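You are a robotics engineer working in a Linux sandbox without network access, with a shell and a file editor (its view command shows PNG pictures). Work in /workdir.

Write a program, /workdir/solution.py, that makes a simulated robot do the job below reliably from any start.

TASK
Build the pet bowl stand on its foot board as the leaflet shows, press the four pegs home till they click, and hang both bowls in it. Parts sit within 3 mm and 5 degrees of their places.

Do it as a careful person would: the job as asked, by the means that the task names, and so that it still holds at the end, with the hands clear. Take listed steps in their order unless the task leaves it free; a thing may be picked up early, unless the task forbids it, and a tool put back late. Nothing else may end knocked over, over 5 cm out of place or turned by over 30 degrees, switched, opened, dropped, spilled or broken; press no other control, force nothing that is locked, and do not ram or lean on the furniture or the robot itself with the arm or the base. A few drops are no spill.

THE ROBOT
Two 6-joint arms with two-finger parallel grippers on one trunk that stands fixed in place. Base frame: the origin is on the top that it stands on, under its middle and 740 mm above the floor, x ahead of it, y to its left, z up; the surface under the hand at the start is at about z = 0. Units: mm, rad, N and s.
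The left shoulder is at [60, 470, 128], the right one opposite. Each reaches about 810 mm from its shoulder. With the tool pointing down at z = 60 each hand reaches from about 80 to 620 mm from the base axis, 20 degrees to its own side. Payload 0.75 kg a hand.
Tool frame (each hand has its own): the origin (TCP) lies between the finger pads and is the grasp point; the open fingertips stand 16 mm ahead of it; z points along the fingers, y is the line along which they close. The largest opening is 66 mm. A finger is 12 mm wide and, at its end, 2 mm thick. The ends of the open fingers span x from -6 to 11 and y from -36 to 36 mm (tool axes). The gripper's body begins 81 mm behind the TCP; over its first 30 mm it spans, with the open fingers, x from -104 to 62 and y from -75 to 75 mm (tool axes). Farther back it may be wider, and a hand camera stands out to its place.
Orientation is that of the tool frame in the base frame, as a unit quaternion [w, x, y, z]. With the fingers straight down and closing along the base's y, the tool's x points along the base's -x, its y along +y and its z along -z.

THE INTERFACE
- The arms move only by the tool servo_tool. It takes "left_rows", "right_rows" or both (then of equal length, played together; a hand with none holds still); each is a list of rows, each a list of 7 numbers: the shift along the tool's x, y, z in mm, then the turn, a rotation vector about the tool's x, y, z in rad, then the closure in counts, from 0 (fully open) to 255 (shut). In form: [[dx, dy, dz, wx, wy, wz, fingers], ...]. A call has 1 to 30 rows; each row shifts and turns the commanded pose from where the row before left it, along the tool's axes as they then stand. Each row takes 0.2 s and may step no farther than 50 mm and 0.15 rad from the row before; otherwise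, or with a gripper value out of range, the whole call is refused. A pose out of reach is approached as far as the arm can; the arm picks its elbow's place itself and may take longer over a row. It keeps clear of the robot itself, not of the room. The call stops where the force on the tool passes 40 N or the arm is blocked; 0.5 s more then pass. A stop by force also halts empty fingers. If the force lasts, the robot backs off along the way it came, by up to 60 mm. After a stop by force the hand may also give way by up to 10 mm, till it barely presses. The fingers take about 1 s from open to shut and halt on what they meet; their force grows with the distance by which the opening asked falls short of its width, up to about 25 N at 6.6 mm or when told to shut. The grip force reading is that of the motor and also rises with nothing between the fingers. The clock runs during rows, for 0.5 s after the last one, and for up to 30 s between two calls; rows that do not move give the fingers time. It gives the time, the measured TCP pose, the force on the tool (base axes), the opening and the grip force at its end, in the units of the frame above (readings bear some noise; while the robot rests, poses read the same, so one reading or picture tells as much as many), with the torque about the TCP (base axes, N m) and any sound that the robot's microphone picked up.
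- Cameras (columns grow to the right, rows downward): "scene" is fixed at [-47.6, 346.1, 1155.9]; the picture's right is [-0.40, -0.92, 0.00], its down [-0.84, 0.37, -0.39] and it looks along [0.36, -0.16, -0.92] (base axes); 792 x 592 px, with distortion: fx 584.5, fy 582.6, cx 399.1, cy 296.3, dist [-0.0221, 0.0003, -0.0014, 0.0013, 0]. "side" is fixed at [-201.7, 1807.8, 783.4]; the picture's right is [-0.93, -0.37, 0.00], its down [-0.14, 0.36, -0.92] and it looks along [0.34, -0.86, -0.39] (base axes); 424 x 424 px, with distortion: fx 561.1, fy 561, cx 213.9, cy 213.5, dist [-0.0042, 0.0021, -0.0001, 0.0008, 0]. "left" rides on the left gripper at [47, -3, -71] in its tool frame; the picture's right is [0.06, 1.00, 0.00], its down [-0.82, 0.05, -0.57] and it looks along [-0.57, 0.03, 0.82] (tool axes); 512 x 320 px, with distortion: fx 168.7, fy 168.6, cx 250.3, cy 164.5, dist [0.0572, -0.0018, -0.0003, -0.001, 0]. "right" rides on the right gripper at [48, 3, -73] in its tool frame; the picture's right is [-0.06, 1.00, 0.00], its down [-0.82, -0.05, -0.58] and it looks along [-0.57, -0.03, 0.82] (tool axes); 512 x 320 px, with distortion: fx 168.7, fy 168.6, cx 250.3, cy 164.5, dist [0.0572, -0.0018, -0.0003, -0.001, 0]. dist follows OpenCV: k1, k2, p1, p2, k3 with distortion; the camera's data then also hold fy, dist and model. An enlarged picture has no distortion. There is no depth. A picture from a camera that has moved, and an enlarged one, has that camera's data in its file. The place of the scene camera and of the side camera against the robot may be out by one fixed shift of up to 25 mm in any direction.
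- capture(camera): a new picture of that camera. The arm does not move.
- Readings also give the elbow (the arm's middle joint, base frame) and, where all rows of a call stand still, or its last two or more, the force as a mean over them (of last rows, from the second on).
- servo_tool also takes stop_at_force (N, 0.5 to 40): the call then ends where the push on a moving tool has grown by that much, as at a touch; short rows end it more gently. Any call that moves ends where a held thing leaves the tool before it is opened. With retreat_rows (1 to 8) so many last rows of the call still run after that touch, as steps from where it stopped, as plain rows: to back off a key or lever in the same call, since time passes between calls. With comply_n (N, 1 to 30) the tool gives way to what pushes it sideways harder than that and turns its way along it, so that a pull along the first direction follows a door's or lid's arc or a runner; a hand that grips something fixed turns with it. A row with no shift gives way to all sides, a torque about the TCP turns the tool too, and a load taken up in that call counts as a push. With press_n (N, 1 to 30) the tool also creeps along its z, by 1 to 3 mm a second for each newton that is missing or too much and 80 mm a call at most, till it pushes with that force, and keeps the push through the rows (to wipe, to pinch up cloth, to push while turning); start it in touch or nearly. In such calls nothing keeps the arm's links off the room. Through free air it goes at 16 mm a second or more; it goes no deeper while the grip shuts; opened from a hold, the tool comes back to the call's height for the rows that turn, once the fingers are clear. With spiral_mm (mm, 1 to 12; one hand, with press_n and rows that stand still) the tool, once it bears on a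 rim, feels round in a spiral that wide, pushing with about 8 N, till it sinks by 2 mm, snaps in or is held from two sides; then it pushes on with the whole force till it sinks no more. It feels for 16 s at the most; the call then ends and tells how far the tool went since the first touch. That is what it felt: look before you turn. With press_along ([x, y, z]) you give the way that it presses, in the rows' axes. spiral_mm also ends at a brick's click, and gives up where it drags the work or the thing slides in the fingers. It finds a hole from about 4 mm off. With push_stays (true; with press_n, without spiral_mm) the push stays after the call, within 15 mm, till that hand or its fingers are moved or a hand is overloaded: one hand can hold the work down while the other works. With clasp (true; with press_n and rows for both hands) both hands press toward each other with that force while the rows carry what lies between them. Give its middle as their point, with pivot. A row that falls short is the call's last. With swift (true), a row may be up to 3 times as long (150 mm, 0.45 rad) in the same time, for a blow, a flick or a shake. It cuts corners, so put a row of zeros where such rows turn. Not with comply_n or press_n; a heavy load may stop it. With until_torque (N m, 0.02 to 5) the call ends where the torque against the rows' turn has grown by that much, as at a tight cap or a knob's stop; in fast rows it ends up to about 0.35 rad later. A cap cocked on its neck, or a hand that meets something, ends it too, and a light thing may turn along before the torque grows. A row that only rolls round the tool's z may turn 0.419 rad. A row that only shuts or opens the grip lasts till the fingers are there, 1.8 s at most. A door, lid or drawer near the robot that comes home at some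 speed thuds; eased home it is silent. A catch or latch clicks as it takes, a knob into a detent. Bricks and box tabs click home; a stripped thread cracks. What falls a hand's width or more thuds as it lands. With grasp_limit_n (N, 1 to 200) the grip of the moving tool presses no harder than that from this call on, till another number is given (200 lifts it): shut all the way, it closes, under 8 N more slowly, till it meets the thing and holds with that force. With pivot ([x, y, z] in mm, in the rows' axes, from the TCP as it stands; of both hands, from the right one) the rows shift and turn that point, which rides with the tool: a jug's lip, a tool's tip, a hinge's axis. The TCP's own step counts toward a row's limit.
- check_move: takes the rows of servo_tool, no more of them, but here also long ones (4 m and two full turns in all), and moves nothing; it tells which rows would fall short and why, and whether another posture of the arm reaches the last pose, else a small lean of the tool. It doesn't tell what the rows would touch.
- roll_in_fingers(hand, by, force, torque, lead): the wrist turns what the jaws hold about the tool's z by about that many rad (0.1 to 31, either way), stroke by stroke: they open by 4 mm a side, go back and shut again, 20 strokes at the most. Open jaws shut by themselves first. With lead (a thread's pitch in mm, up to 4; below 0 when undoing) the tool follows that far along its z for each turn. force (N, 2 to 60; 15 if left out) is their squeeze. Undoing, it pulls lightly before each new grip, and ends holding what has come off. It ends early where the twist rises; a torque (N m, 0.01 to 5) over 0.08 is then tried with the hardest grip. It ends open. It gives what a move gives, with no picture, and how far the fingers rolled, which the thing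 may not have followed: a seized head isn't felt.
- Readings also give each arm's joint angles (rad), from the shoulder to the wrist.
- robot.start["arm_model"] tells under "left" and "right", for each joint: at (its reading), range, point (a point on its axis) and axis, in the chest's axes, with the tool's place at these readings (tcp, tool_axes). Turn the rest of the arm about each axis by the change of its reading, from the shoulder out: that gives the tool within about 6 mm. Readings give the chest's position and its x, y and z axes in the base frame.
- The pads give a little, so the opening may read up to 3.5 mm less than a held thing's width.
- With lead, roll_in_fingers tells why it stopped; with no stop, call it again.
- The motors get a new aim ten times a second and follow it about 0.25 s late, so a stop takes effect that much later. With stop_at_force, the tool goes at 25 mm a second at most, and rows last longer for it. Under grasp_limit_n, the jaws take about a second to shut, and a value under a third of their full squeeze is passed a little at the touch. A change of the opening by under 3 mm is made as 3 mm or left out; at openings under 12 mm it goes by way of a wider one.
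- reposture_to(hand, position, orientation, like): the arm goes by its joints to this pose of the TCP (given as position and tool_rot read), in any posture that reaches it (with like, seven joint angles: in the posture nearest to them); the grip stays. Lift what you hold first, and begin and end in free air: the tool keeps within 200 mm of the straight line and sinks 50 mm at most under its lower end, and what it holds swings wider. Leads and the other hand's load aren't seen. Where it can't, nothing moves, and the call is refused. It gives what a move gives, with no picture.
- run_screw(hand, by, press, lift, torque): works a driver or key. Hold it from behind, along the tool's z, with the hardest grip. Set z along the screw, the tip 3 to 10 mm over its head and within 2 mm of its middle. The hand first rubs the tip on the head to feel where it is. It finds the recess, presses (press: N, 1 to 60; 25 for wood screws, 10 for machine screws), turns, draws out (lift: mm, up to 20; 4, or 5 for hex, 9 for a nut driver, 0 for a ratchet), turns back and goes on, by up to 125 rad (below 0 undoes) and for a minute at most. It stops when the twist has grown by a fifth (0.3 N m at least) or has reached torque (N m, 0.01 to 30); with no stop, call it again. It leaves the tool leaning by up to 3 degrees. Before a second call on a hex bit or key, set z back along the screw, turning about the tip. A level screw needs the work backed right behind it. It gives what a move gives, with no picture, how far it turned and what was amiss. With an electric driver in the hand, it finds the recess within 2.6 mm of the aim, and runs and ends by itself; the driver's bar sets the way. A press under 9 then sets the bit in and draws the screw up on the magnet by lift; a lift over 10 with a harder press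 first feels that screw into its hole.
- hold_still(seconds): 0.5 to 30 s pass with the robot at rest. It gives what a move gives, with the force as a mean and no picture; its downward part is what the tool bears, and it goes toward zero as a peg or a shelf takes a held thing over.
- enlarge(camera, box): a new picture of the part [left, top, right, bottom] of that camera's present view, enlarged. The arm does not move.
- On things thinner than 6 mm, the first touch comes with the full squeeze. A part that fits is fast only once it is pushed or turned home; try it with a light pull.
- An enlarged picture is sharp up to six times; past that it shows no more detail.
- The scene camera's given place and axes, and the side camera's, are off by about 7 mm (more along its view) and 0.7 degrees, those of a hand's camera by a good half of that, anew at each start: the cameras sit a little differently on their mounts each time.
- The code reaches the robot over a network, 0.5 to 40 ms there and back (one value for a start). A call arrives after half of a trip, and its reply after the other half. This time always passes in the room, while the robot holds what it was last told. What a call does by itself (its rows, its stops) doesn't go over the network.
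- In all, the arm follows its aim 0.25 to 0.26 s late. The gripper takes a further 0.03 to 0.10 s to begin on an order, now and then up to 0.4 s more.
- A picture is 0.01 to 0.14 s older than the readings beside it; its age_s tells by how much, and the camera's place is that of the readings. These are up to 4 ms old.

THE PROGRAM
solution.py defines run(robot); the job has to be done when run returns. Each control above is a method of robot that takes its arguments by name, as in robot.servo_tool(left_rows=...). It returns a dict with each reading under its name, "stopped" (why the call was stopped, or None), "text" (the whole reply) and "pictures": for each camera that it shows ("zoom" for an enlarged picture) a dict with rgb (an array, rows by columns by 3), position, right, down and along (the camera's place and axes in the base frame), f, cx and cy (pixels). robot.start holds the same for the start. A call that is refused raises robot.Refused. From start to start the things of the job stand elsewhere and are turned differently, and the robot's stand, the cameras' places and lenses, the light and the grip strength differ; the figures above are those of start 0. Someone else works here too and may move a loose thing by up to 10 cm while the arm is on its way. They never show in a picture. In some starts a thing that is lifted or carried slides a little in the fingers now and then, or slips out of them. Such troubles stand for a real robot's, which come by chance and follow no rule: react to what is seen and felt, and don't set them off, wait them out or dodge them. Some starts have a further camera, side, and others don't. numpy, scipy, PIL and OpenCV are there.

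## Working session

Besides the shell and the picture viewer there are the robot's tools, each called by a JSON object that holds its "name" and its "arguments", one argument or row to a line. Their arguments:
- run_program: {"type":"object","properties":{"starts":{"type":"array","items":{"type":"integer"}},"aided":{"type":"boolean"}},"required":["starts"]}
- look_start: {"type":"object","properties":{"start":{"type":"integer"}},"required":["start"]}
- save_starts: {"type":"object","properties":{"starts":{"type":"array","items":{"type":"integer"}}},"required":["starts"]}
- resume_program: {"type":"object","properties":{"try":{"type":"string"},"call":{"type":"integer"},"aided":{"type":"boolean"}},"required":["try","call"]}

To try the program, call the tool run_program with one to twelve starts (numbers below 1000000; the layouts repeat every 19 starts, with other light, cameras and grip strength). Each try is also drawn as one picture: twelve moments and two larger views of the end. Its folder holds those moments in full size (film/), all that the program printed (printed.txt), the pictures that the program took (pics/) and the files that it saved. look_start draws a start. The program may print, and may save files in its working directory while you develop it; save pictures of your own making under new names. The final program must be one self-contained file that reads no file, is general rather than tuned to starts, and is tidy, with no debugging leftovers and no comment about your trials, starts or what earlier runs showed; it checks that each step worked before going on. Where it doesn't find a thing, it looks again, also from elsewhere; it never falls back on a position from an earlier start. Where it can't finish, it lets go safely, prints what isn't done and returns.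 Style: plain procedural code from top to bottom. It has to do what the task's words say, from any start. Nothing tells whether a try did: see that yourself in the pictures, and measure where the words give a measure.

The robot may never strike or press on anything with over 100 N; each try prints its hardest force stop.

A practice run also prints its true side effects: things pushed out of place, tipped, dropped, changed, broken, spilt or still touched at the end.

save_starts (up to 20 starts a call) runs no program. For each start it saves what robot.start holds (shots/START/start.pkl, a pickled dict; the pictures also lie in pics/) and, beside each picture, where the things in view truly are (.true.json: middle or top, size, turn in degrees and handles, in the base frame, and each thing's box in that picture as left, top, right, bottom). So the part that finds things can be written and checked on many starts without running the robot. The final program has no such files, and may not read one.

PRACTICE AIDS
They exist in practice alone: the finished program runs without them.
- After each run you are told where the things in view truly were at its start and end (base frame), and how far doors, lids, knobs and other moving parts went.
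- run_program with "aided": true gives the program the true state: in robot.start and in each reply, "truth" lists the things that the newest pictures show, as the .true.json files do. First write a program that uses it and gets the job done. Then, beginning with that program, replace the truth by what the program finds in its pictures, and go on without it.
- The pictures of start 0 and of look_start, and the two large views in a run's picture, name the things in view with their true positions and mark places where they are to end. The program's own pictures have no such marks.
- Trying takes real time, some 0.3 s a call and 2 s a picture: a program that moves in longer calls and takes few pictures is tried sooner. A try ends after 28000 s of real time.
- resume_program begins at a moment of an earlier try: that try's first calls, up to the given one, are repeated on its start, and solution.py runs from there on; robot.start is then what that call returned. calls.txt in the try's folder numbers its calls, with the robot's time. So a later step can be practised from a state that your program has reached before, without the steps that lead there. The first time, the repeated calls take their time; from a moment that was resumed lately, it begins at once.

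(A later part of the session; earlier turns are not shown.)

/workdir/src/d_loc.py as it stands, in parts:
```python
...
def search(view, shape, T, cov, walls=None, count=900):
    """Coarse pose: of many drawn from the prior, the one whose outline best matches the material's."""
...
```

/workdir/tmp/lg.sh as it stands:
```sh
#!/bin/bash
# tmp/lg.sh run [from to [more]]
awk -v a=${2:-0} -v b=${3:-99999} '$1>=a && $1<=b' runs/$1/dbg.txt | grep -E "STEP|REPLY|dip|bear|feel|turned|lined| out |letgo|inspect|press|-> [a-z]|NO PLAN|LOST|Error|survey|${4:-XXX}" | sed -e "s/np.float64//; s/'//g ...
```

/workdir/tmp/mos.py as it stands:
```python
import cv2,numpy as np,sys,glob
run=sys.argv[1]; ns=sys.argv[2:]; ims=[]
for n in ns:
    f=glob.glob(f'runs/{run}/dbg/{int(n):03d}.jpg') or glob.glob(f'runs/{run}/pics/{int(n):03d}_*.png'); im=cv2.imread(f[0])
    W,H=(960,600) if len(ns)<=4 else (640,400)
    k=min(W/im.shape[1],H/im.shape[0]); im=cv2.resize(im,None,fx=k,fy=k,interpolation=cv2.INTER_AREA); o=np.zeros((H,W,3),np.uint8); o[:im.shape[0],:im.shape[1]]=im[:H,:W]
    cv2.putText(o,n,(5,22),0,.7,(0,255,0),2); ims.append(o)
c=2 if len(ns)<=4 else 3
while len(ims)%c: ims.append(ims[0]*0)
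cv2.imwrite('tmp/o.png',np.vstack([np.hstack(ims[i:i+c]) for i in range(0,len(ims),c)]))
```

```bash
cd /workdir; tmp/lg.sh 032_start191 932 1036 | cut -c1-130;  awk '$1>=1022 && $1<=1036' runs/032_start191/dbg.txt | grep "obs" | cut -c1-140; ls runs/032_start191/dbg | awk -F. '$1>=1020 && $1<=1082' | tr '\n' ' '
```

```text
932 973 STEP place right 12 44.6 [(right, 13)] 1.3 cpu 0
947 990 lined 0 tilt 37 [[0.1 -0.6 34.5]] [-0.5 0.4 -0.5]
948 991 dip 9.0 [[-0.1 -5.3 30.6]] [-1.5 1.7 -0.4] F [2.0, -4.1, 12.9]
949 992 dip 5.1 [[-0.1 -6.5 30.1]] [-1.8 2. -0.4] F [3.0, -7.3, 11.4]
951 992 out [1] 0 [[-0.2 -5.7 30.1]] [-1.2 2. -0.4]
960 997 lined 0 tilt 36 [[0.1 0.5 33.8]] [1.6 0.6 0.2]
961 998 dip 8.3 [[1.5 -1.7 30.8]] [0.6 1.7 0.8] F [0.8, -4.9, 7.6]
962 1000 dip 5.3 [[1.5 -2.5 30.2]] [0.5 2.1 0.5] F [1.6, -7.0, 9.1]
964 1000 out [1] 0 [[1.4 -2.3 30.1]] [0.4 2.1 0.5]
974 1006 lined 0 tilt 40 [[0.4 0.7 33.0]] [-0.2 -0.4 0.2]
975 1007 dip 7.5 [[0.1 -2.4 29.4]] [-1. 0.9 0.5] F [1.9, -4.7, 9.2]
976 1008 dip 3.9 [[0.1 -2.6 29.2]] [-1. 1. 0.4] F [1.4, -1.3, 9.3]
978 1008 out [1] 0 [[0.1 -2.8 29.2]] [-1.5 1. 0.5]
985 1011 lined 0 tilt 40 [[-0.6 -0.2 34.6]] [0.3 0.5 0.2]
986 1012 dip 9.1 [[0.5 -1.0 28.4]] [-0.1 1.9 0.3] F [2.2, -7.2, 3.3]
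987 1014 dip 2.9 [[0.9 -1.8 28.0]] [-0.3 2.2 0.4] F [1.8, -6.0, 4.2]
989 1014 out [1] 0 [[0.8 -2.4 28.0]] [-1.2 2.1 0.4]
996 1016 lined 0 tilt 39 [[1.2 0.1 33.8]] [-1.1 0.1 0.2]
997 1018 dip 8.3 [[1.2 -1.0 27.5]] [-1.2 1.6 0.2] F [1.4, -6.8, 3.1]
998 1019 dip 2.0 [[1.4 -1.1 27.1]] [-1.2 1.7 0.3] F [1.1, -7.0, 3.8]
1000 1019 out [1] 0 [[1.4 -4.1 27.7]] [-6.5 1.6 0.3]
1007 1023 lined 0 tilt 32 [[-0.9 0.4 34.0]] [-0.9 0.2 -0.3]
1008 1024 dip 8.5 [[-0.1 -0.0 25.8]] [-0.9 1.8 -0.2] F [0.0, -4.7, 0.3]
1010 1024 out [0] 0 [[-0.2 0.3 25.9]] [-0.4 1.8 -0.3]
1013 1026 out [0] 0 [[0.7 -3.6 22.1]] [ 0.1 -0.7 0.1]
1018 1028 out [0] 1 [[0.8 -1.5 12.8]] [-0.3 -0. 0.2]
1018 1028 letgo [[0.8 -1.5 12.8]] [-0.3 -0. 0.2] F [0.2, 0.6, 6.7]
1027 1034 inspect True [[1.3 -1.4 4.7]] [ 0.5 -2.1 -0. ] sd [0.6 0.6 0.8 1.4 2.1 2. ]
1035 1047 dip 4.0 [[1.2 -2.2 3.4]] [ 0.8 -1.3 0.1] F [0.0, -2.6, 6.4]
1036 1049 bear 10 None short [-3. -1.4 -5.6] tilt 0 F [3.7, 3.9, 34.1]
1022  1032    obs left  top True 0.84 [-0.2  0.   0.  -0.   0.  -0.1] prior [1.1 1.1 0.3 0.1 0.1 0.4]
1022  1032    obs left  peg 4 False 0.24 [-1.2 -2.  -9.8  0.9 -4.3  0.2] prior [1.7 1.4 8.4 1.5 5.  2. ]
1023  1032    obs right board True 0.83 [ 0.2  0.3 -0.5  0.   0.  -0.5] prior [1.8 1.6 1.1 0.3 0.3 0.4]
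1023  1032    obs right top True 0.99 [ 0.2  0.2  0.3 -0.1  0.2  0.2] prior [0.8 0.7 0.8 0.2 0.2 0.2]
1023  1032    obs right peg 4 True 0.72 [-0.5 -1.3 -1.3  0.5 -1.1  0.1] prior [1.2 1.1 8.4 1.5 5.  2. ]
1026  1034    obs right board True 0.96 [-0.  -1.1  0.8 -0.1 -0.1  0.2] prior [1.1 1.1 1.1 0.2 0.2 0.2]
1026  1034    obs right top True 0.94 [-0.8  0.3 -0.1 -0.  -0.1 -0.1] prior [0.5 0.5 0.7 0.2 0.2 0.1]
1026  1034    obs right peg 4 True 0.67 [-0.  -1.3 -4.4  0.7 -1.4  0. ] prior [0.6 1.  3.3 1.5 2.3 2. ]
1026  1034    obs right long rail 2 True 0.95 [-0.   1.3  1.   0.3 -0.   0.3] prior [0.6 0.4 0.5 0.7 0.2 0.2]
1027  1034    obs right board True 1.00 [ 0.9  0.4 -0.   0.1 -0.2  0.4] prior [0.3 0.4 0.5 0.1 0.1 0.1]
1027  1034    obs right top True 0.93 [ 0.6  0.3 -1.4 -0.   0.2 -0.1] prior [0.3 0.3 0.4 0.1 0.1 0.1]
1027  1034    obs right peg 4 False 0.49 [ 0.3  0.2  0.2 -0.3 -0.1 -0. ] prior [0.6 0.6 0.8 1.4 2.1 2. ]
1030  1041    obs right top True 0.96 [-0.8 -0.  -0.1  0.  -0.  -0.1] prior [0.8 0.9 0.9 0.2 0.2 0.2]
1030  1041    obs right peg 4 True 0.70 [ 0.  -1.2 -1.5  0.7  0.7  0.2] prior [0.6 0.6 0.9 1.4 2.1 2. ]
1033  1045    obs right top True 1.00 [ 0.1  0.2  0.   0.  -0.1 -0. ] prior [0.4 0.5 0.5 0.2 0.1 0.1]
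1033  1045    obs right peg 4 False 0.62 [ 0.  -0.2 -0.1 -0.1 -0.3  0.3] prior [0.5 0.4 0.6 1.4 1.7 2. ]
1022.jpg 1023.jpg 1026.jpg 1027.jpg 1030.jpg 1033.jpg 1040.jpg 1044.jpg 1045.jpg 1047.jpg 1050.jpg 1058.jpg 1062.jpg 1063.jpg 1065.jpg 1068.jpg 1075.jpg 1079.jpg 1080.jpg 
```

```bash
cd /workdir; python3 tmp/mos.py 032_start191 1022 1027 1033 1045 1063 1080
```

```text
(no output)
```

View /workdir/tmp/o.png

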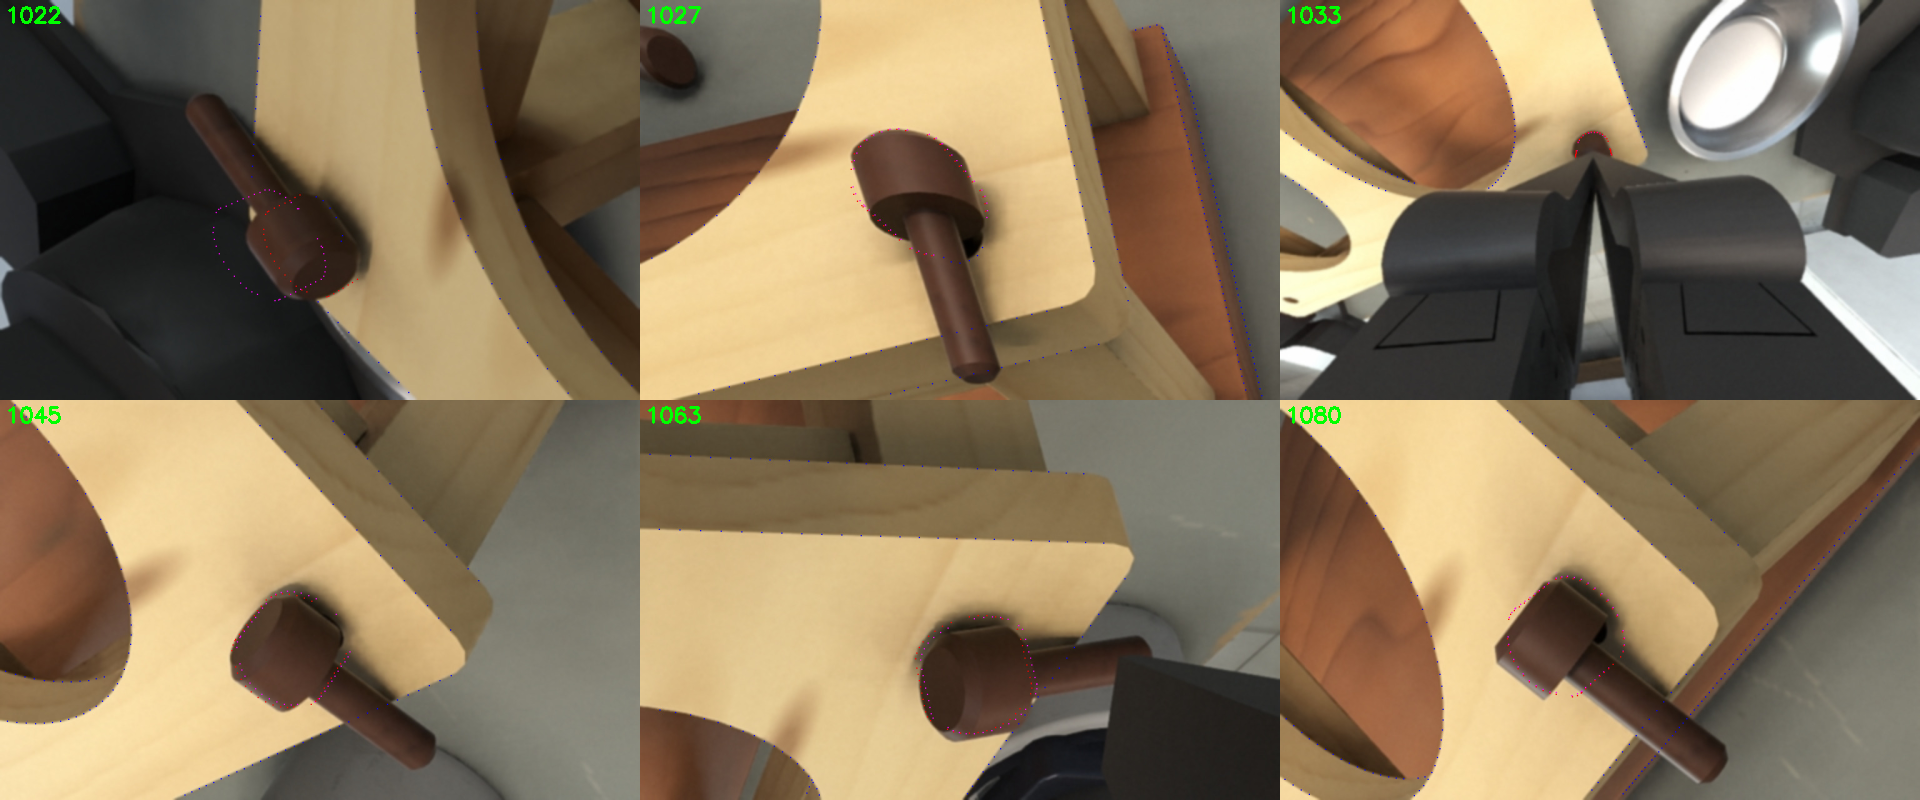

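```bash
cd /workdir; awk '$1>=1001 && $1<=1018' runs/032_start191/dbg.txt | grep "peg\|out\|dip\|slid\|settle" | cut -c1-150; ls runs/032_start191/dbg | awk -F. '$1>=1000 && $1<=1019' | tr '\n' ' '; python3 tmp/mos.py 032_start191 1005 1009 1012 1015 1017 1006 1010 1013 1018
```

```text
1001  1022 slide right . 0.1 -> None 
1001  1022   slid  [[-1.7 1.4 35.0]] [ 0.2 -0.2 -0.1] F [-1.7, 1.7, -3.2]
1002  1022    obs left  peg 4 False 0.12 [ 0.1  0.1 -0.7  0.3  0.   0. ] prior [0.8 1.  1.6 2.4 0.6 1.1]
1003  1022    obs right peg 4 True 1.00 [-0.1 -0.2  1.8 -1.6 -0.1 -0.1] prior [0.2 0.7 1.4 2.3 0.5 1. ]
1005  1023   settle True 1 [ 0.2  0.8 -1.8  0.3  1.   0.1] -> [-0.3  0.2  0.2  0.9  0.9  0.2]
1006  1023    obs left  peg 4 False 0.16 [-0.1 -0.5 -1.4  0.1 -0.   0. ] prior [0.4 0.6 1.3 1.6 0.6 1.1]
1007  1023    obs right peg 4 True 0.93 [-0.2  0.4  3.5 -0.5 -0.2 -0.1] prior [0.2 0.5 1.3 1.6 0.5 1. ]
1007  1023   settle True 0 [-0.4 -0.1 -0.5  0.8  1.   0.3] -> [-0.4 -0.1 -0.5  0.8  1.   0.3]
1008  1024   dip 8.5  [[-0.1 -0.0 25.8]] [-0.9  1.8 -0.2] F [0.0, -4.7, 0.3]
1009  1024    obs left  peg 4 False 0.13 [-0.1 -0.6 -1.2  1.3  0.   0. ] prior [0.4 1.2 1.4 4.3 0.6 1.1]
1010  1024    obs right peg 4 True 1.00 [-0.1  0.1  1.5 -0.  -0.  -0. ] prior [0.2 1.2 1.4 4.3 0.6 1.1]
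1010  1024   out [0] 0 [[-0.2 0.3 25.9]] [-0.4  1.8 -0.3]
1011  1026 slide right . 0.1 -> None 
1011  1026   slid  [[0.6 -4.0 21.9]] [-0.7 -0.7  0.2] F [0.5, 5.9, 6.3]
1012  1026    obs left  peg 4 False 0.11 [ 0.  -0.1 -2.   2.1  0.   0. ] prior [0.4 1.6 1.5 5.4 0.6 1.1]
1013  1026    obs right peg 4 True 1.00 [-0.   0.3  0.9  0.8 -0.  -0. ] prior [0.2 1.5 1.5 5.4 0.6 1.1]
1013  1026   out [0] 0 [[0.7 -3.6 22.1]] [ 0.1 -0.7  0.1]
1014  1028 slide right . 0.1 -> None 
1014  1028   slid  [[0.7 -1.0 12.9]] [-0.3 -0.1  0.1] F [0.2, 0.6, 6.7]
1015  1028    obs left  peg 4 False 0.41 [-0.1 -1.7 -2.8 -0.5  0.   0.1] prior [0.4 1.9 1.6 6.3 0.6 1.1]
1016  1028    obs right peg 4 False 0.50 [ 0.  -0.   0.6  1.2  0.   0. ] prior [0.2 1.8 1.6 6.3 0.6 1.1]
1017  1028    obs left  peg 4 False 0.38 [ 0.  -2.5 -3.2 -5.2 -0.1 -0. ] prior [ 0.4  4.   3.4 11.8  0.6  1.2]
1018  1028    obs right peg 4 False 0.55 [-0.   3.1  2.7  9.5  0.  -0.1] prior [ 0.3  4.   3.4 11.8  0.6  1.2]
1018  1028   out [0] 1 [[0.8 -1.5 12.8]] [-0.3 -0.   0.2]
1018  1028 insert right peg 4 12 -> None cpu 3.5
1000.jpg 1002.jpg 1003.jpg 1006.jpg 1007.jpg 1009.jpg 1010.jpg 1012.jpg 1013.jpg 1015.jpg 1016.jpg 1017.jpg 1018.jpg 
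```

```bash
cd /workdir; python3 tmp/mos.py 032_start191 1002 1009 1012 1015 1003 1010 1013 1016 1018; awk '$1>=932 && $1<=1001' runs/032_start191/dbg.txt | grep "obs.*peg 4" | cut -c1-120
```

```text
932   973    obs right peg 4 True 0.97 [ 0.1 -0.2  0.5 -0.4  0.2  0.2] prior [2.  0.5 2.  1.  2.9 1. ]
934   980    obs right peg 4 True 1.00 [ 0.1 -6.6 -6.7 -4.8  0.1  0.1] prior [0.2 1.7 2.3 2.2 0.7 1. ]
936   984    obs right peg 4 True 0.96 [ 0.1  1.2  0.5 -1.1 -0.  -0. ] prior [0.2 0.6 2.  0.8 0.6 1. ]
938   984    obs left  peg 4 False 0.38 [ 0.6  1.9  2.7  0.3 -0.1 -0.3] prior [0.3 0.6 1.8 0.8 0.6 1. ]
940   987    obs left  peg 4 False 0.59 [ 1.   1.9  0.4  3.2 -1.1 -0.7] prior [0.5 0.7 1.9 0.8 0.6 1. ]
941   987    obs right peg 4 True 0.96 [ 0.1  0.6 -0.2 -0.5 -0.  -0. ] prior [0.2 0.5 1.8 0.7 0.6 0.9]
945   989    obs left  peg 4 False 0.60 [ 0.9  1.4 -0.5  3.2 -1.3 -0.8] prior [0.4 0.6 1.7 0.7 0.6 1. ]
946   989    obs right peg 4 True 0.96 [-0.1  0.9  1.1 -0.2 -0.2 -0.1] prior [0.2 0.4 1.6 0.7 0.6 0.9]
950   992    obs left  peg 4 False 0.61 [ 0.1  4.1 -1.3 15.1 -0.1 -0. ] prior [0.4 1.3 1.7 4.1 0.6 1. ]
951   992    obs right peg 4 True 1.00 [ 0.1  0.8  0.7  1.1 -0.1 -0.1] prior [0.2 1.3 1.6 4.1 0.6 1. ]
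953   994    obs left  peg 4 False 0.60 [ 0.4  3.6 -1.3 14.6 -0.   0. ] prior [0.8 1.1 1.7 3.1 0.6 1. ]
954   994    obs right peg 4 True 1.00 [ 0.1  0.3  0.6  0.7 -0.1 -0.1] prior [0.2 0.7 1.5 3.1 0.5 1. ]
959   997    obs left  peg 4 False 0.56 [ 0.2  3.2 -1.3 14.3 -0.   0. ] prior [0.4 0.8 1.5 2.9 0.5 1. ]
960   997    obs right peg 4 True 1.00 [-0.1  1.1  1.5  2.8 -0.2 -0.1] prior [0.2 0.7 1.5 2.9 0.5 1. ]
963  1000    obs left  peg 4 False 0.60 [-0.1  4.5 -0.7 19.3  0.1  0.1] prior [0.4 1.4 1.6 4.8 0.6 1. ]
964  1000    obs right peg 4 True 1.00 [ 0.1  0.4  0.6  0.7 -0.  -0. ] prior [0.2 1.3 1.6 4.8 0.5 1. ]
966  1001    obs left  peg 4 False 0.55 [ 0.1  4.7 -0.7 20.2  0.1  0.1] prior [0.8 1.2 1.7 4.4 0.6 1. ]
967  1001    obs right peg 4 True 1.00 [ 0.1  0.2  0.7  0.3 -0.1 -0. ] prior [0.2 0.9 1.5 4.4 0.5 1. ]
971  1004    obs left  peg 4 False 0.52 [ 0.   4.7 -0.4 20.3  0.2  0.1] prior [0.4 0.9 1.5 4.1 0.5 1. ]
972  1004    obs right peg 4 True 0.86 [-0.1  1.2  1.8  3.1 -0.1 -0.1] prior [0.2 0.8 1.5 4.1 0.5 1. ]
977  1008    obs left  peg 4 False 0.63 [-0.2  5.3  0.2 23.4  0.1 -0. ] prior [0.5 1.3 1.6 4.4 0.6 1. ]
978  1008    obs right peg 4 True 1.00 [ 0.1 -0.1  0.3 -0.4 -0.  -0. ] prior [0.2 1.2 1.5 4.4 0.5 1. ]
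980  1010    obs left  peg 4 False 0.53 [-0.2  5.6  0.  24.5  0.2  0. ] prior [0.8 1.2 1.6 4.1 0.6 1. ]
981  1010    obs right peg 4 True 1.00 [ 0.1 -0.1  0.2 -0.6 -0.  -0. ] prior [0.2 0.9 1.4 4.1 0.5 1. ]
984  1011    obs left  peg 4 False 0.11 [-0.  -0.3  0.2 -1.5 -0.   0. ] prior [0.4 0.9 1.4 3.9 0.5 1. ]
985  1011    obs right peg 4 True 1.00 [-0.   0.9  1.1  1.8  0.1  0.1] prior [0.2 0.8 1.4 3.9 0.5 1. ]
988  1014    obs left  peg 4 False 0.09 [-0.1 -1.8  0.3 -7.6  0.   0. ] prior [0.4 1.4 1.6 5.4 0.6 1. ]
989  1014    obs right peg 4 True 1.00 [ 0.1 -0.2  0.3 -0.9 -0.  -0. ] prior [0.2 1.4 1.5 5.4 0.5 1. ]
991  1015    obs left  peg 4 False 0.13 [ 0.  -1.6  0.2 -8.1 -0.   0. ] prior [0.8 1.3 1.7 5.  0.6 1.1]
992  1015    obs right peg 4 True 1.00 [ 0.1 -0.   0.4 -0.6 -0.  -0. ] prior [0.2 1.  1.5 4.9 0.5 1. ]
995  1016    obs left  peg 4 False 0.08 [ 0.2  1.1 -0.5  4.2  0.  -0. ] prior [0.4 1.  1.5 4.6 0.6 1. ]
996  1016    obs right peg 4 True 1.00 [-0.1  0.6  1.9 -0.3  0.1  0. ] prior [0.2 0.9 1.4 4.6 0.5 1. ]
999  1019    obs left  peg 4 False 0.12 [ 0.  -0.3 -0.3 -1.9  0.   0. ] prior [0.4 1.3 1.5 4.8 0.6 1.1]
1000  1019    obs right peg 4 True 1.00 [-0.  -1.   2.2 -5.9 -0.1 -0.1] prior [0.2 1.3 1.5 4.8 0.6 1. ]
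```

View /workdir/tmp/o.png

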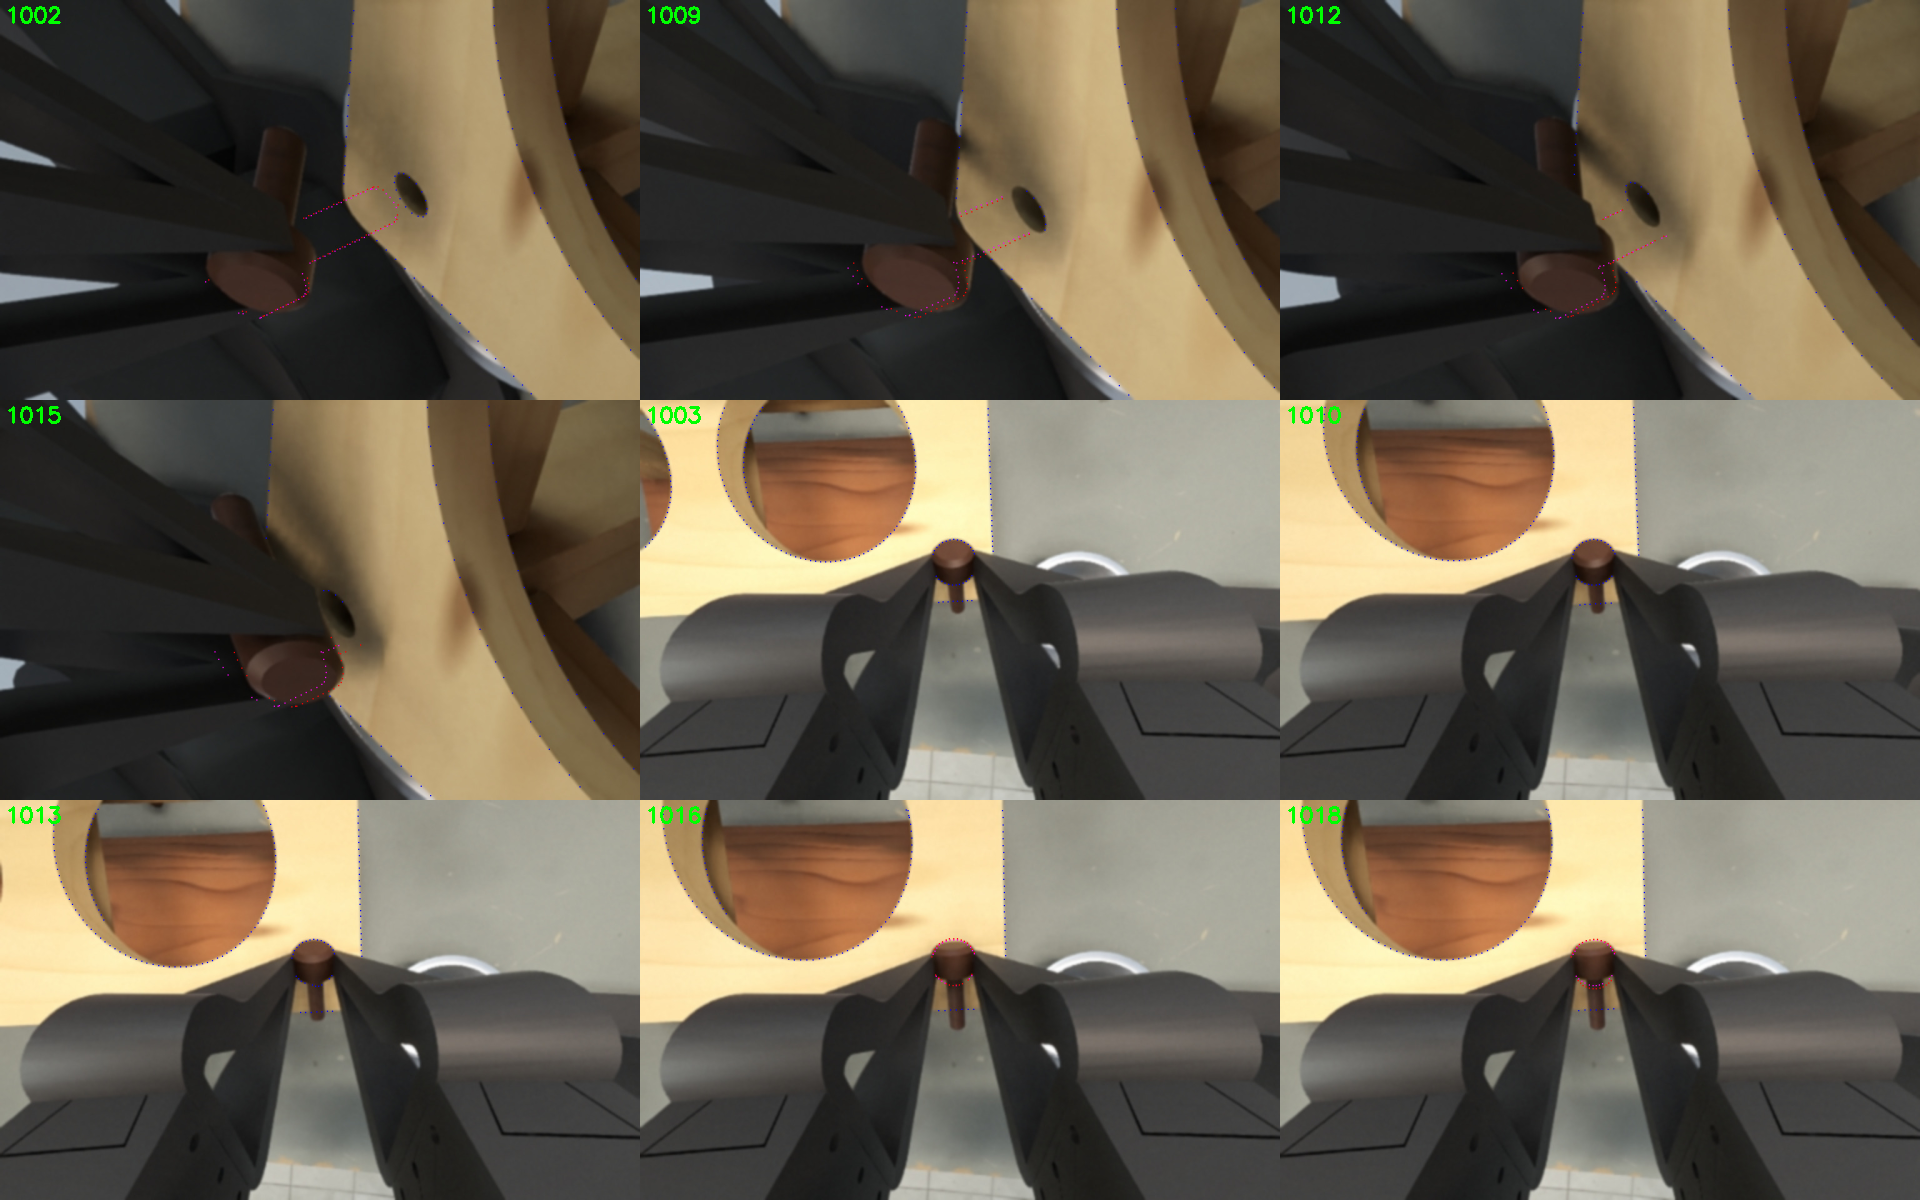

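```bash
cd /workdir; python3 tmp/mos.py 032_start191 940 945 950 977; cat src/d_loc.py
```

```text
def ramp(x, lo, hi):
    return ((x - lo) / (hi - lo)).clip(0, 1)


def chroma(rgb):
    x = np.log(rgb + 6.0)
    return np.stack([x[..., 0] - x[..., 1], x[..., 1] - x[..., 2]], -1)


def bench_colour(view):
    """The chroma of the bare bench in a picture that shows much of it."""
    grid = np.stack(np.meshgrid(np.arange(120, 600, 10.), np.arange(-450, 650, 10.), [0.]), -1).reshape(-1, 3)
    seen = apply(inv(view['T']), grid)
    uv = pixels(view, seen)
    rgb = sample(view['rgb'], uv[in_picture(view, uv) & (seen[:, 2] > 50)])
    c, light = chroma(rgb), rgb.mean(1)
    plain = (c[:, 0] < np.percentile(c[:, 0], 40)) & (light > 0.6 * np.median(light))
    return np.median(c[plain], 0)


def material_map(view, material):
    """How much each pixel looks like the material, 0 to 1."""
    if material not in view:
        if 'chroma' not in view:
            view['chroma'] = chroma(view['rgb']) - view['grey']
        a, b, light = view['chroma'][..., 0], view['chroma'][..., 1], view['rgb'].mean(2)
        glare = ramp(light, 190, 240)
        if material == 'pine':
            m = ramp(0.5 * a + b + 0.09 * glare, 0.10, 0.22) * ramp(a - 0.45 * b, 0.21, 0.13)
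        elif material == 'board':
            m = ramp(a - 0.3 * b + 0.05 * glare, 0.14, 0.24) * ramp(b - 0.35 * a, -0.02, 0.06)
        elif material == 'beech':
            m = ramp(a + 0.06 * glare, 0.13, 0.20) * ramp(b + 0.06 * glare, 0.12, 0.20) * ramp(a - 0.5 * b + 0.03 * glare, 0.03, 0.09)
        elif material == 'peg':
            a, b = (cv2.GaussianBlur(c, (0, 0), 1.2) for c in (a, b))
            m = np.maximum(ramp(a, 0.14, 0.30) * ramp(a - 1.2 * b, 0.02, 0.12) * ramp(light, 150, 120), ramp(a - 0.6 * b, 0.10, 0.17) * ramp(light, 70, 50))
        elif material == 'finger':
            ratio = np.log((view['rgb'] + 12) / (view['open'] + 12))
            m = ramp(np.abs(ratio - np.median(ratio[:len(ratio) // 3], (0, 1))).max(2), 0.05, 0.18)
        else:
            m = ramp(b + 0.3 * np.abs(a), 0.0, -0.04) * ramp(light, 60, 90)
        view[material] = m.astype(np.float32)
    return view[material]


def outline_field(view, material):
    """For each of twelve outward directions, the distance to the material's nearest such outline."""
    key = material + ' outline'
    if key not in view:
        m = cv2.GaussianBlur(material_map(view, material), (0, 0), 1.0)
        gx, gy = cv2.Sobel(m, cv2.CV_32F, 1, 0), cv2.Sobel(m, cv2.CV_32F, 0, 1)
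        solid = (m > 0.5).astype(np.uint8)
        rim = (solid > cv2.erode(solid, np.ones((3, 3), np.uint8))) & (np.hypot(gx, gy) > 0.4)
        v, u = np.nonzero(rim)
        angle = np.arctan2(-gy[v, u], -gx[v, u])
        field = np.empty((12,) + m.shape, np.uint8)
        for k in range(12):
            near = np.abs(wrap(angle - k * np.pi / 6)) < 0.42
            img = np.ones(m.shape, np.uint8)
            img[v[near], u[near]] = 0
            field[k] = 2 * cv2.distanceTransform(img, cv2.DIST_L2, 3).clip(0, 127)
        view[key] = field
    return view[key]


def edges_in_view(view, shape, T, walls=None, fine=True):
    """The edge points of a shape that a picture shows, with their pixels and outward normals there.

    A fine fit leaves out a lower edge where the upper one, which shows better, runs close beside it, and blunt inner edges."""
    eye = view['T'][:3, 3]
    P, D, N, outline, level, rounding = visible_edges(shape, apply(inv(T), eye), T[2, :3])
    C = inv(view['T']) @ T
    seen = apply(C, P)
    uv = pixels(view, seen)
    along = pixels(view, apply(C, P + 0.1 * D)) - uv
    length = np.linalg.norm(along, axis=1) + 1e-9
    normal = along[:, ::-1] * [1, -1] / length[:, None]
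    normal *= np.where(((pixels(view, apply(C, P + 0.1 * N)) - uv) * normal).sum(1) < 0, -1, 1)[:, None]
    keep = in_picture(view, uv, 3) & (seen[:, 2] > 25)
    if fine and shape['material'] == 'peg':
        keep &= outline & stands_clear(view, apply(T, P))
    elif fine:
        lower, upper = np.flatnonzero(keep & (level < 0)), np.flatnonzero(keep & (level > 0) & ~outline)
        apart = uv[lower, None] - uv[upper]
        near = np.maximum(7, 3 * view['f'][0] / seen[lower, 2:])
        beside = (np.abs((apart * normal[lower, None]).sum(2)) < near) & (np.abs(D[lower] @ D[upper].T) > 0.9)
        beside &= np.linalg.norm(apart, axis=2) < 1.5 * near + 1.5 * np.abs(P[lower] @ T[2, :3] - (P[upper] @ T[2, :3])[:, None]).T * view['f'][0] / seen[lower, 2:]
        keep[lower[beside.any(1)]], outline[upper[beside.any(0)]] = False, True
        keep &= outline | (rounding < 0.7)
    keep[keep] = ~screened(walls, apply(T, P[keep] + 0.4 * N[keep]), eye)
    return P[keep], N[keep], outline[keep], uv[keep], normal[keep], length[keep] * 10, level[keep]


def stands_clear(view, pts):
    """Which points have nothing behind them that looks like their own material."""
    eye = view['T'][:3, 3]
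    return ~screened(view.get('backdrop'), eye + 4 * (pts - eye), eye)


def outline_points(view, shape, T, walls=None):
    """Some points of a shape's outline: in its frame, their pixels, their outward directions (of twelve) and weights."""
    P, N, outline, uv, normal, *_ = edges_in_view(view, shape, T, walls, False)
    outline[outline] = ~hidden(shape, P[outline] + 1.2 * N[outline], apply(inv(T), view['T'][:3, 3]), True)
    outline[outline] = stands_clear(view, apply(T, P[outline] + 1.2 * N[outline]))
    pick = np.flatnonzero(outline)[np.linspace(0, outline.sum() - 1, min(outline.sum(), 80)).astype(int)]
    bins = np.round(np.arctan2(normal[pick, 1], normal[pick, 0]) * 6 / np.pi).astype(int) % 12
    weight = np.bincount(bins, minlength=12)[bins] ** -0.45
    return P[pick], uv[pick], bins, weight / max(weight.sum(), 1e-9)


def outline_match(view, shape, T):
    """How well a shape's outline lies on its material's, 0 to 1."""
    _, uv, bins, weight = outline_points(view, shape, T)
    u, v = (uv + 0.5).astype(int).T
    return 1 / (1 + (outline_field(view, shape['material'])[bins, v, u] / 4.0) ** 2) @ weight


def search(view, shape, T, cov, walls=None, count=900):
    """Coarse pose: of many drawn from the prior, the one whose outline best matches the material's."""
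    field, rng = outline_field(view, shape['material']), np.random.default_rng(0)
    root, C = np.linalg.cholesky(cov + 1e-12 * np.eye(6)), inv(view['T']) @ T
    mean, scatter, best = np.zeros(6), np.eye(6) * 1.3, 0.0
    for turn in range(6 if count > 400 else 4):
        P, _, bins, weight = outline_points(view, shape, T @ twist(root @ mean), walls)
        if len(P) < 8:
            break
        z = mean + rng.standard_normal((count * (2 if turn == 0 else 1), 6)) @ np.linalg.cholesky(scatter).T
        z[0] = mean
        x = z @ root.T
        moved = P @ (C[:3, :3] @ Rotation.from_rotvec(x[:, 3:]).as_matrix()).transpose(0, 2, 1)
        uv = pixels(view, moved + apply(C, x[:, :3])[:, None])
        reach = max(1.5, 0.3 * np.median(np.linalg.norm(uv - uv[0], axis=2)))
        inside = in_picture(view, uv)
        at = np.where(inside[..., None], uv + 0.5, 0).astype(int)
        score = np.where(inside, 1 / (1 + (field[bins, at[..., 1], at[..., 0]] / (2 * reach)) ** 2), 0.3) @ weight
        order = np.argsort(0.002 * (z ** 2).sum(1) - score)[:25]
        mean, best = z[order[0]], score[order[0]]
        scatter = (z[order] - mean).T @ (z[order] - mean) / 25 + 1e-5 * np.eye(6)
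    return T @ twist(root @ mean), best


def find_edges(view, material, uv, normal, outline, level, reach):
    """Offsets (px) along the normals, and weights, of the three likeliest edges within reach of each point."""
    s = np.arange(-reach.max() - 2.5, reach.max() + 2.51, 0.5)
    at = uv[:, None] + s[None, :, None] * normal[:, None]
    side = normal[:, None, ::-1] * [1, -1]
    rgb = sum(sample(view['rgb'], at + k * side) for k in (-1.2, 0, 1.2)) / 3
    g = np.linalg.norm(rgb[:, 2:] - rgb[:, :-2], axis=2) * 100 / (rgb[:, 1:-1].mean(2) + 30)
    left, mid, right = g[:, 3:-5], g[:, 4:-4], g[:, 5:-3]
    if material == 'peg':
        light = np.log(rgb[..., 1] + 10)
        sides = ramp(light[:, 10:] - light[:, :-10], 0.08, 0.4)
    else:
        own = sample(material_map(view, material), at)
        inner, outer = own[:, :-10], own[:, 10:]
        sides = np.where(outline[:, None], inner * (1 - 0.5 * outer), 0.5 * inner * outer)
        sides = np.where(level[:, None] > 0, np.maximum(sides, 0.8 * np.maximum(inner, outer * ~outline[:, None])), sides)
    strength = sides * mid / (mid + 10) * ((mid >= left) & (mid > right) & (mid > 1.5) & (np.abs(s[5:-5]) <= reach[:, None]))
    offset = s[5:-5] + 0.25 * (left - right) / np.minimum(left - 2 * mid + right, -1e-6)
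    top = np.argsort(-strength, 1)[:, :3]
    return np.take_along_axis(offset, top, 1), np.take_along_axis(strength, top, 1)


def unsureness(P, N, cov):
    """How far each edge point may be off, across its edge."""
    across = np.c_[N, np.cross(P, N)]
    return np.sqrt(((across @ cov) * across).sum(1))


def refine(view, shape, T, prior, cov, walls=None, slack=(1.5, 1.5)):
    """Fine pose from a picture's edges: the pose, its covariance and the share of outline found.

    At first an edge is sought as far off as the prior allows, within the bounds of the slack."""
    info, post, share = np.linalg.inv(cov + 1e-12 * np.eye(6)), cov, 0.0
    for fade, least in ((1, 0), (0.6, 0), (0.35, 0), (0, 0.3), (0, 0.25)):
        P, N, outline, uv, normal, scale, level = edges_in_view(view, shape, T, walls)
        if not len(P):
            return T, cov, 0.0
        C = inv(view['T']) @ T
        px, play = view['f'][0] / apply(C, P)[:, 2], least + fade * np.clip(1.2 * unsureness(P, N, cov), *slack)
        tol = np.maximum(play * px, 0.4 + 0.6 * play)
        reach = np.minimum(2.5 * np.maximum(tol, np.median(tol)) + 1, 30).astype(int)
        offset, strength = find_edges(view, shape['material'], uv, normal, outline, level, reach)
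        J = np.column_stack([((pixels(view, apply(C, P + 0.01 * e)) - uv) * normal).sum(1) * 100 for e in np.eye(3)])
        J = np.c_[J, np.cross(P, J)]
        noise = np.hypot(0.3, 0.2 * px) * np.sqrt(np.maximum(1, 3 / scale)) * np.where((level < 0) & (apply(T, P)[:, 2] < 5), 2.5, 1)
        due = outline * np.where(stands_clear(view, apply(T, P + N)), 1, 0.3)
        away, x, rows = untwist(inv(prior) @ T), np.zeros(6), np.arange(len(J))
        for _ in range(4):
            miss = offset - (J @ x)[:, None]
            vote = strength / (1 + (miss / tol[:, None]) ** 2) ** 2
            pick = vote.argmax(1)
            w = vote[rows, pick] / noise ** 2
            post = np.linalg.inv(J.T @ (J * w[:, None]) + info)
            x = post @ (J.T @ (w * offset[rows, pick]) - info @ away)
        T = T @ twist(x)
        good = ((np.abs(miss) < 2 * tol[:, None]) & (strength > 0.12)).any(1)
        share = good @ due / max(due.sum(), 10)
    return T, post, share


def fit_shape(view, shape, T, cov, walls, unsure):
    """The better of two fits: one from a coarse search, where the pose is unsure, and one from the pose as it stands."""
    fits = []
    if unsure > 1.6:
        fits.append(refine(view, shape, search(view, shape, T, cov, walls, 900 if unsure > 6 else 300)[0], T, cov, walls))
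    if not fits or (unsure < 6 and fits[0][2] < 0.8):
        fits.append(refine(view, shape, T, T, cov, walls, (min(1.5, 1.2 * unsure), 4.0)))
    return max(fits, key=lambda fit: fit[2])
```

View /workdir/tmp/o.png

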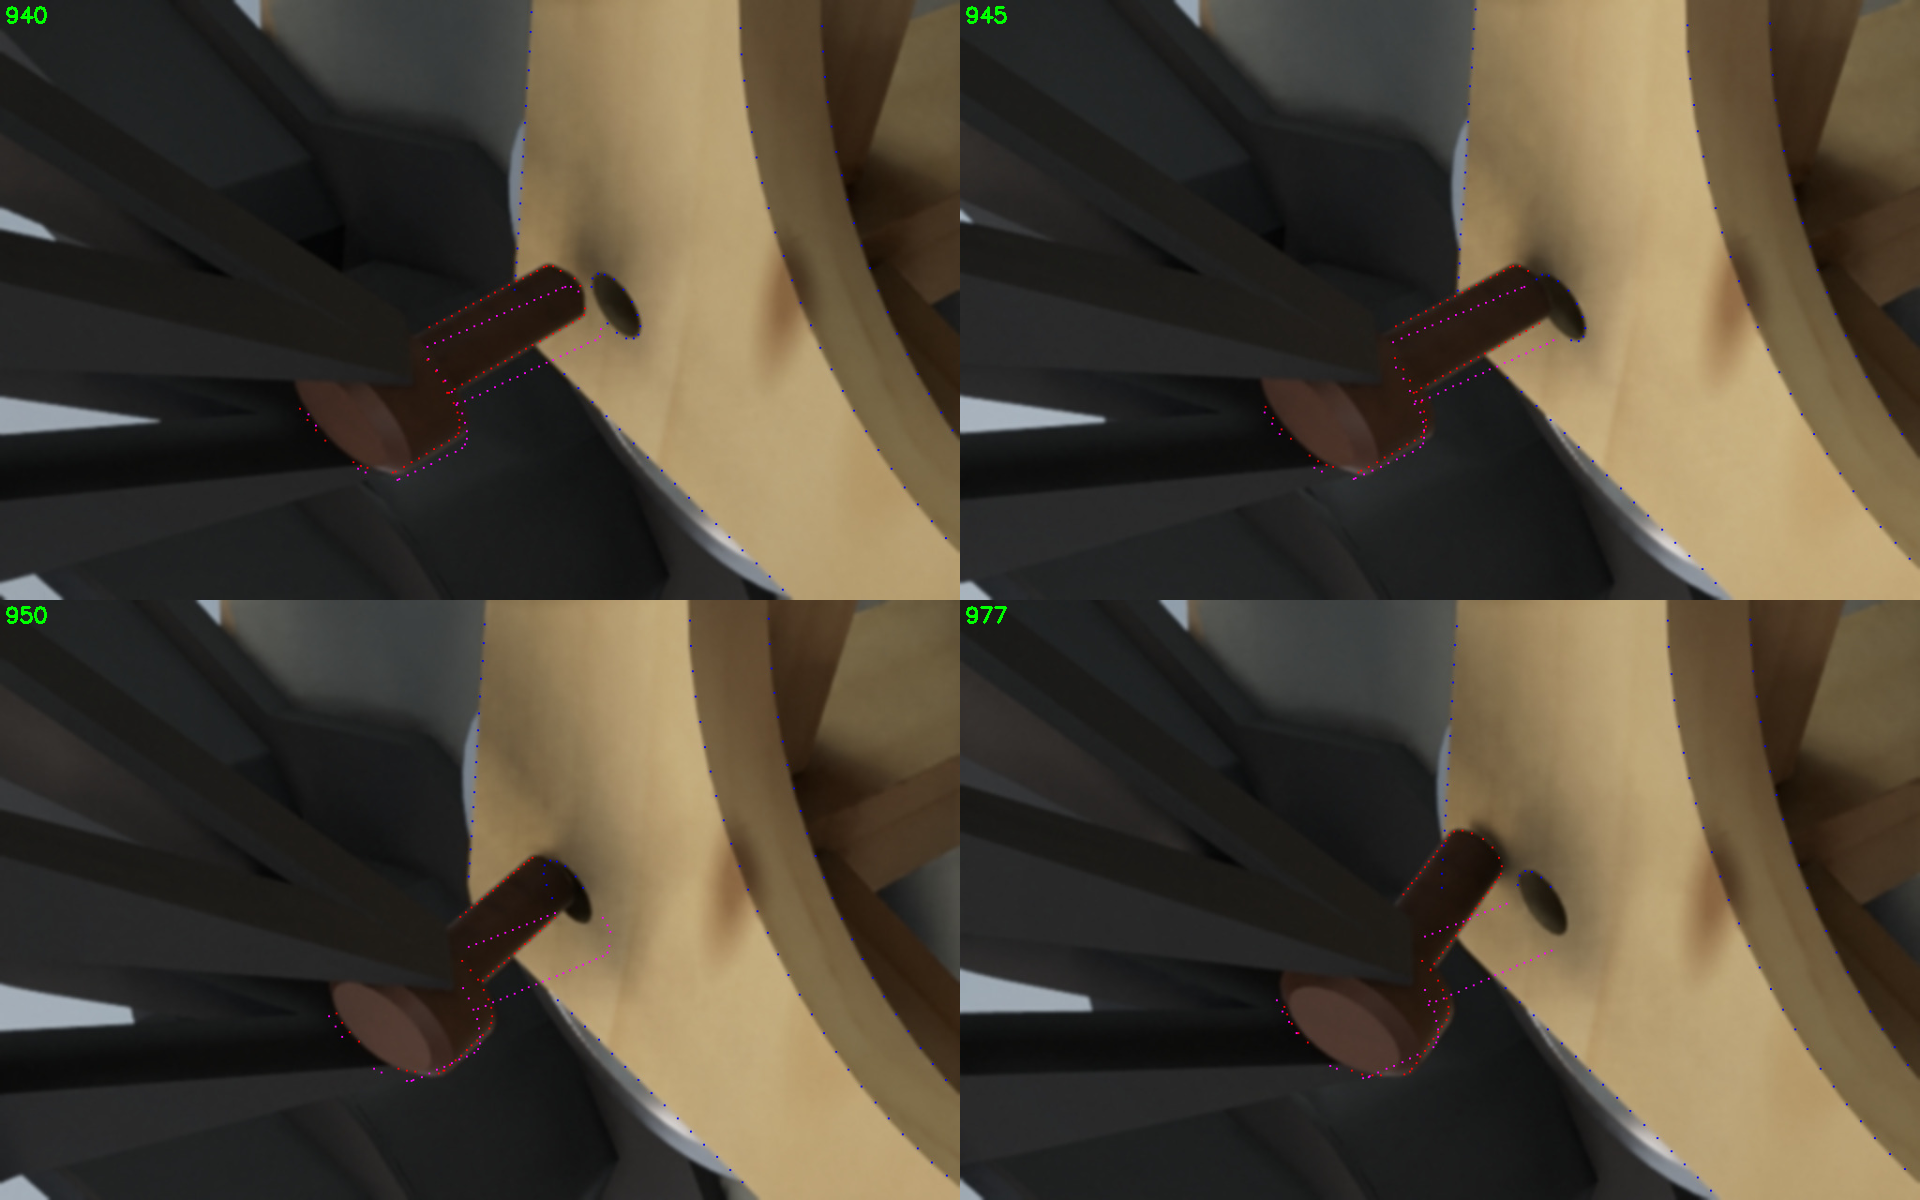

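```bash
cd /workdir; cat > tmp/st.py <<'E'
import re,glob,sys,collections,numpy as np
S=collections.defaultdict(list)
for f in sorted(sum([glob.glob(f'runs/{r}*/dbg.txt') for r in sys.argv[1:]],[])):
    hand=None; phase=None; name=None
    for l in open(f):
        m=re.search(r'STEP pick \w+ ([a-z ]+?( \d)?) \d\d',l)
        if m: name=m[1]
        m=re.search(r'STEP (\w+) (\w+)',l)
        if m: hand,phase=(m[2],'held') if m[1]=='place' else (None,None)
        if 'letgo' in l and phase: phase='seat'
        m=re.search(r'obs (\w+) +(.*) (True|False) ([\d.]+)',l)
        if m and phase and m[2]==name:
            S[name.rstrip(' 1234'),phase,'own' if m[1]==hand else 'scene' if m[1]=='scene' else 'other'].append((m[3]=='True',float(m[4])))
for k in sorted(S):
    a=np.array(S[k]); print(k,len(a),'true %.2f'%a[:,0].mean(),np.percentile(a[:,1],[5,10,25,50]).round(2))
E
python3 tmp/st.py 032
```

```text
('bowl', 'held', 'other') 30 true 1.00 [0.7  0.72 0.8  0.87]
('bowl', 'held', 'own') 41 true 0.83 [0.52 0.57 0.72 0.79]
('bowl', 'held', 'scene') 20 true 0.75 [0.45 0.51 0.64 0.79]
('bowl', 'seat', 'other') 25 true 0.92 [0.17 0.86 0.93 0.96]
('bowl', 'seat', 'own') 52 true 0.98 [0.82 0.83 0.85 0.92]
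('bowl', 'seat', 'scene') 55 true 0.95 [0.64 0.7  0.79 0.87]
('cross rail', 'held', 'other') 62 true 0.81 [0.5  0.64 0.67 0.73]
('cross rail', 'held', 'own') 67 true 1.00 [0.8  0.84 0.9  0.97]
('cross rail', 'held', 'scene') 18 true 0.72 [0.6  0.6  0.64 0.84]
('cross rail', 'seat', 'other') 5 true 1.00 [0.85 0.86 0.87 0.89]
('cross rail', 'seat', 'own') 5 true 1.00 [0.99 0.99 1.   1.  ]
('cross rail', 'seat', 'scene') 4 true 1.00 [0.67 0.68 0.71 0.86]
('end rail', 'held', 'other') 104 true 0.92 [0.62 0.67 0.73 0.81]
('end rail', 'held', 'own') 114 true 1.00 [0.87 0.88 0.93 0.96]
('end rail', 'held', 'scene') 22 true 1.00 [0.81 0.83 0.86 0.92]
('end rail', 'seat', 'other') 10 true 1.00 [0.84 0.87 0.92 0.98]
('end rail', 'seat', 'own') 20 true 0.85 [0.41 0.59 0.92 0.98]
('end rail', 'seat', 'scene') 9 true 0.78 [0.39 0.47 0.94 1.  ]
('leg', 'held', 'other') 182 true 0.99 [0.79 0.82 0.93 0.97]
('leg', 'held', 'own') 234 true 0.99 [0.9  0.92 0.95 0.98]
('leg', 'held', 'scene') 33 true 1.00 [1. 1. 1. 1.]
('leg', 'seat', 'other') 28 true 0.96 [0.75 0.8  0.9  0.96]
('leg', 'seat', 'own') 31 true 1.00 [0.86 0.91 0.95 0.97]
('leg', 'seat', 'scene') 14 true 0.93 [0.63 0.8  0.92 0.97]
('long rail', 'held', 'other') 135 true 0.96 [0.76 0.81 0.9  0.94]
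('long rail', 'held', 'own') 146 true 1.00 [0.77 0.83 0.87 0.92]
('long rail', 'held', 'scene') 43 true 0.98 [0.7  0.87 0.91 0.95]
('long rail', 'seat', 'other') 14 true 1.00 [0.94 0.96 0.97 0.98]
('long rail', 'seat', 'own') 16 true 1.00 [0.82 0.86 0.94 0.98]
('long rail', 'seat', 'scene') 13 true 1.00 [0.89 0.9  0.94 0.99]
('peg', 'held', 'other') 204 true 0.82 [0.38 0.52 0.76 0.86]
('peg', 'held', 'own') 234 true 0.81 [0.55 0.57 0.69 0.88]
('peg', 'held', 'scene') 24 true 1.00 [0.85 0.88 0.92 0.95]
('peg', 'seat', 'other') 26 true 0.92 [0.49 0.7  0.86 0.88]
('peg', 'seat', 'own') 69 true 0.77 [0.52 0.6  0.67 0.8 ]
('peg', 'seat', 'scene') 16 true 1.00 [0.77 0.82 0.94 1.  ]
('top', 'held', 'other') 52 true 1.00 [0.73 0.76 0.81 0.86]
('top', 'held', 'own') 62 true 1.00 [0.94 0.96 0.97 0.98]
('top', 'held', 'scene') 31 true 1.00 [0.92 0.94 0.94 0.98]
('top', 'seat', 'other') 10 true 1.00 [0.74 0.74 0.74 0.94]
('top', 'seat', 'own') 10 true 1.00 [0.93 0.93 0.94 0.96]
('top', 'seat', 'scene') 15 true 1.00 [0.91 0.91 0.93 0.97]
```

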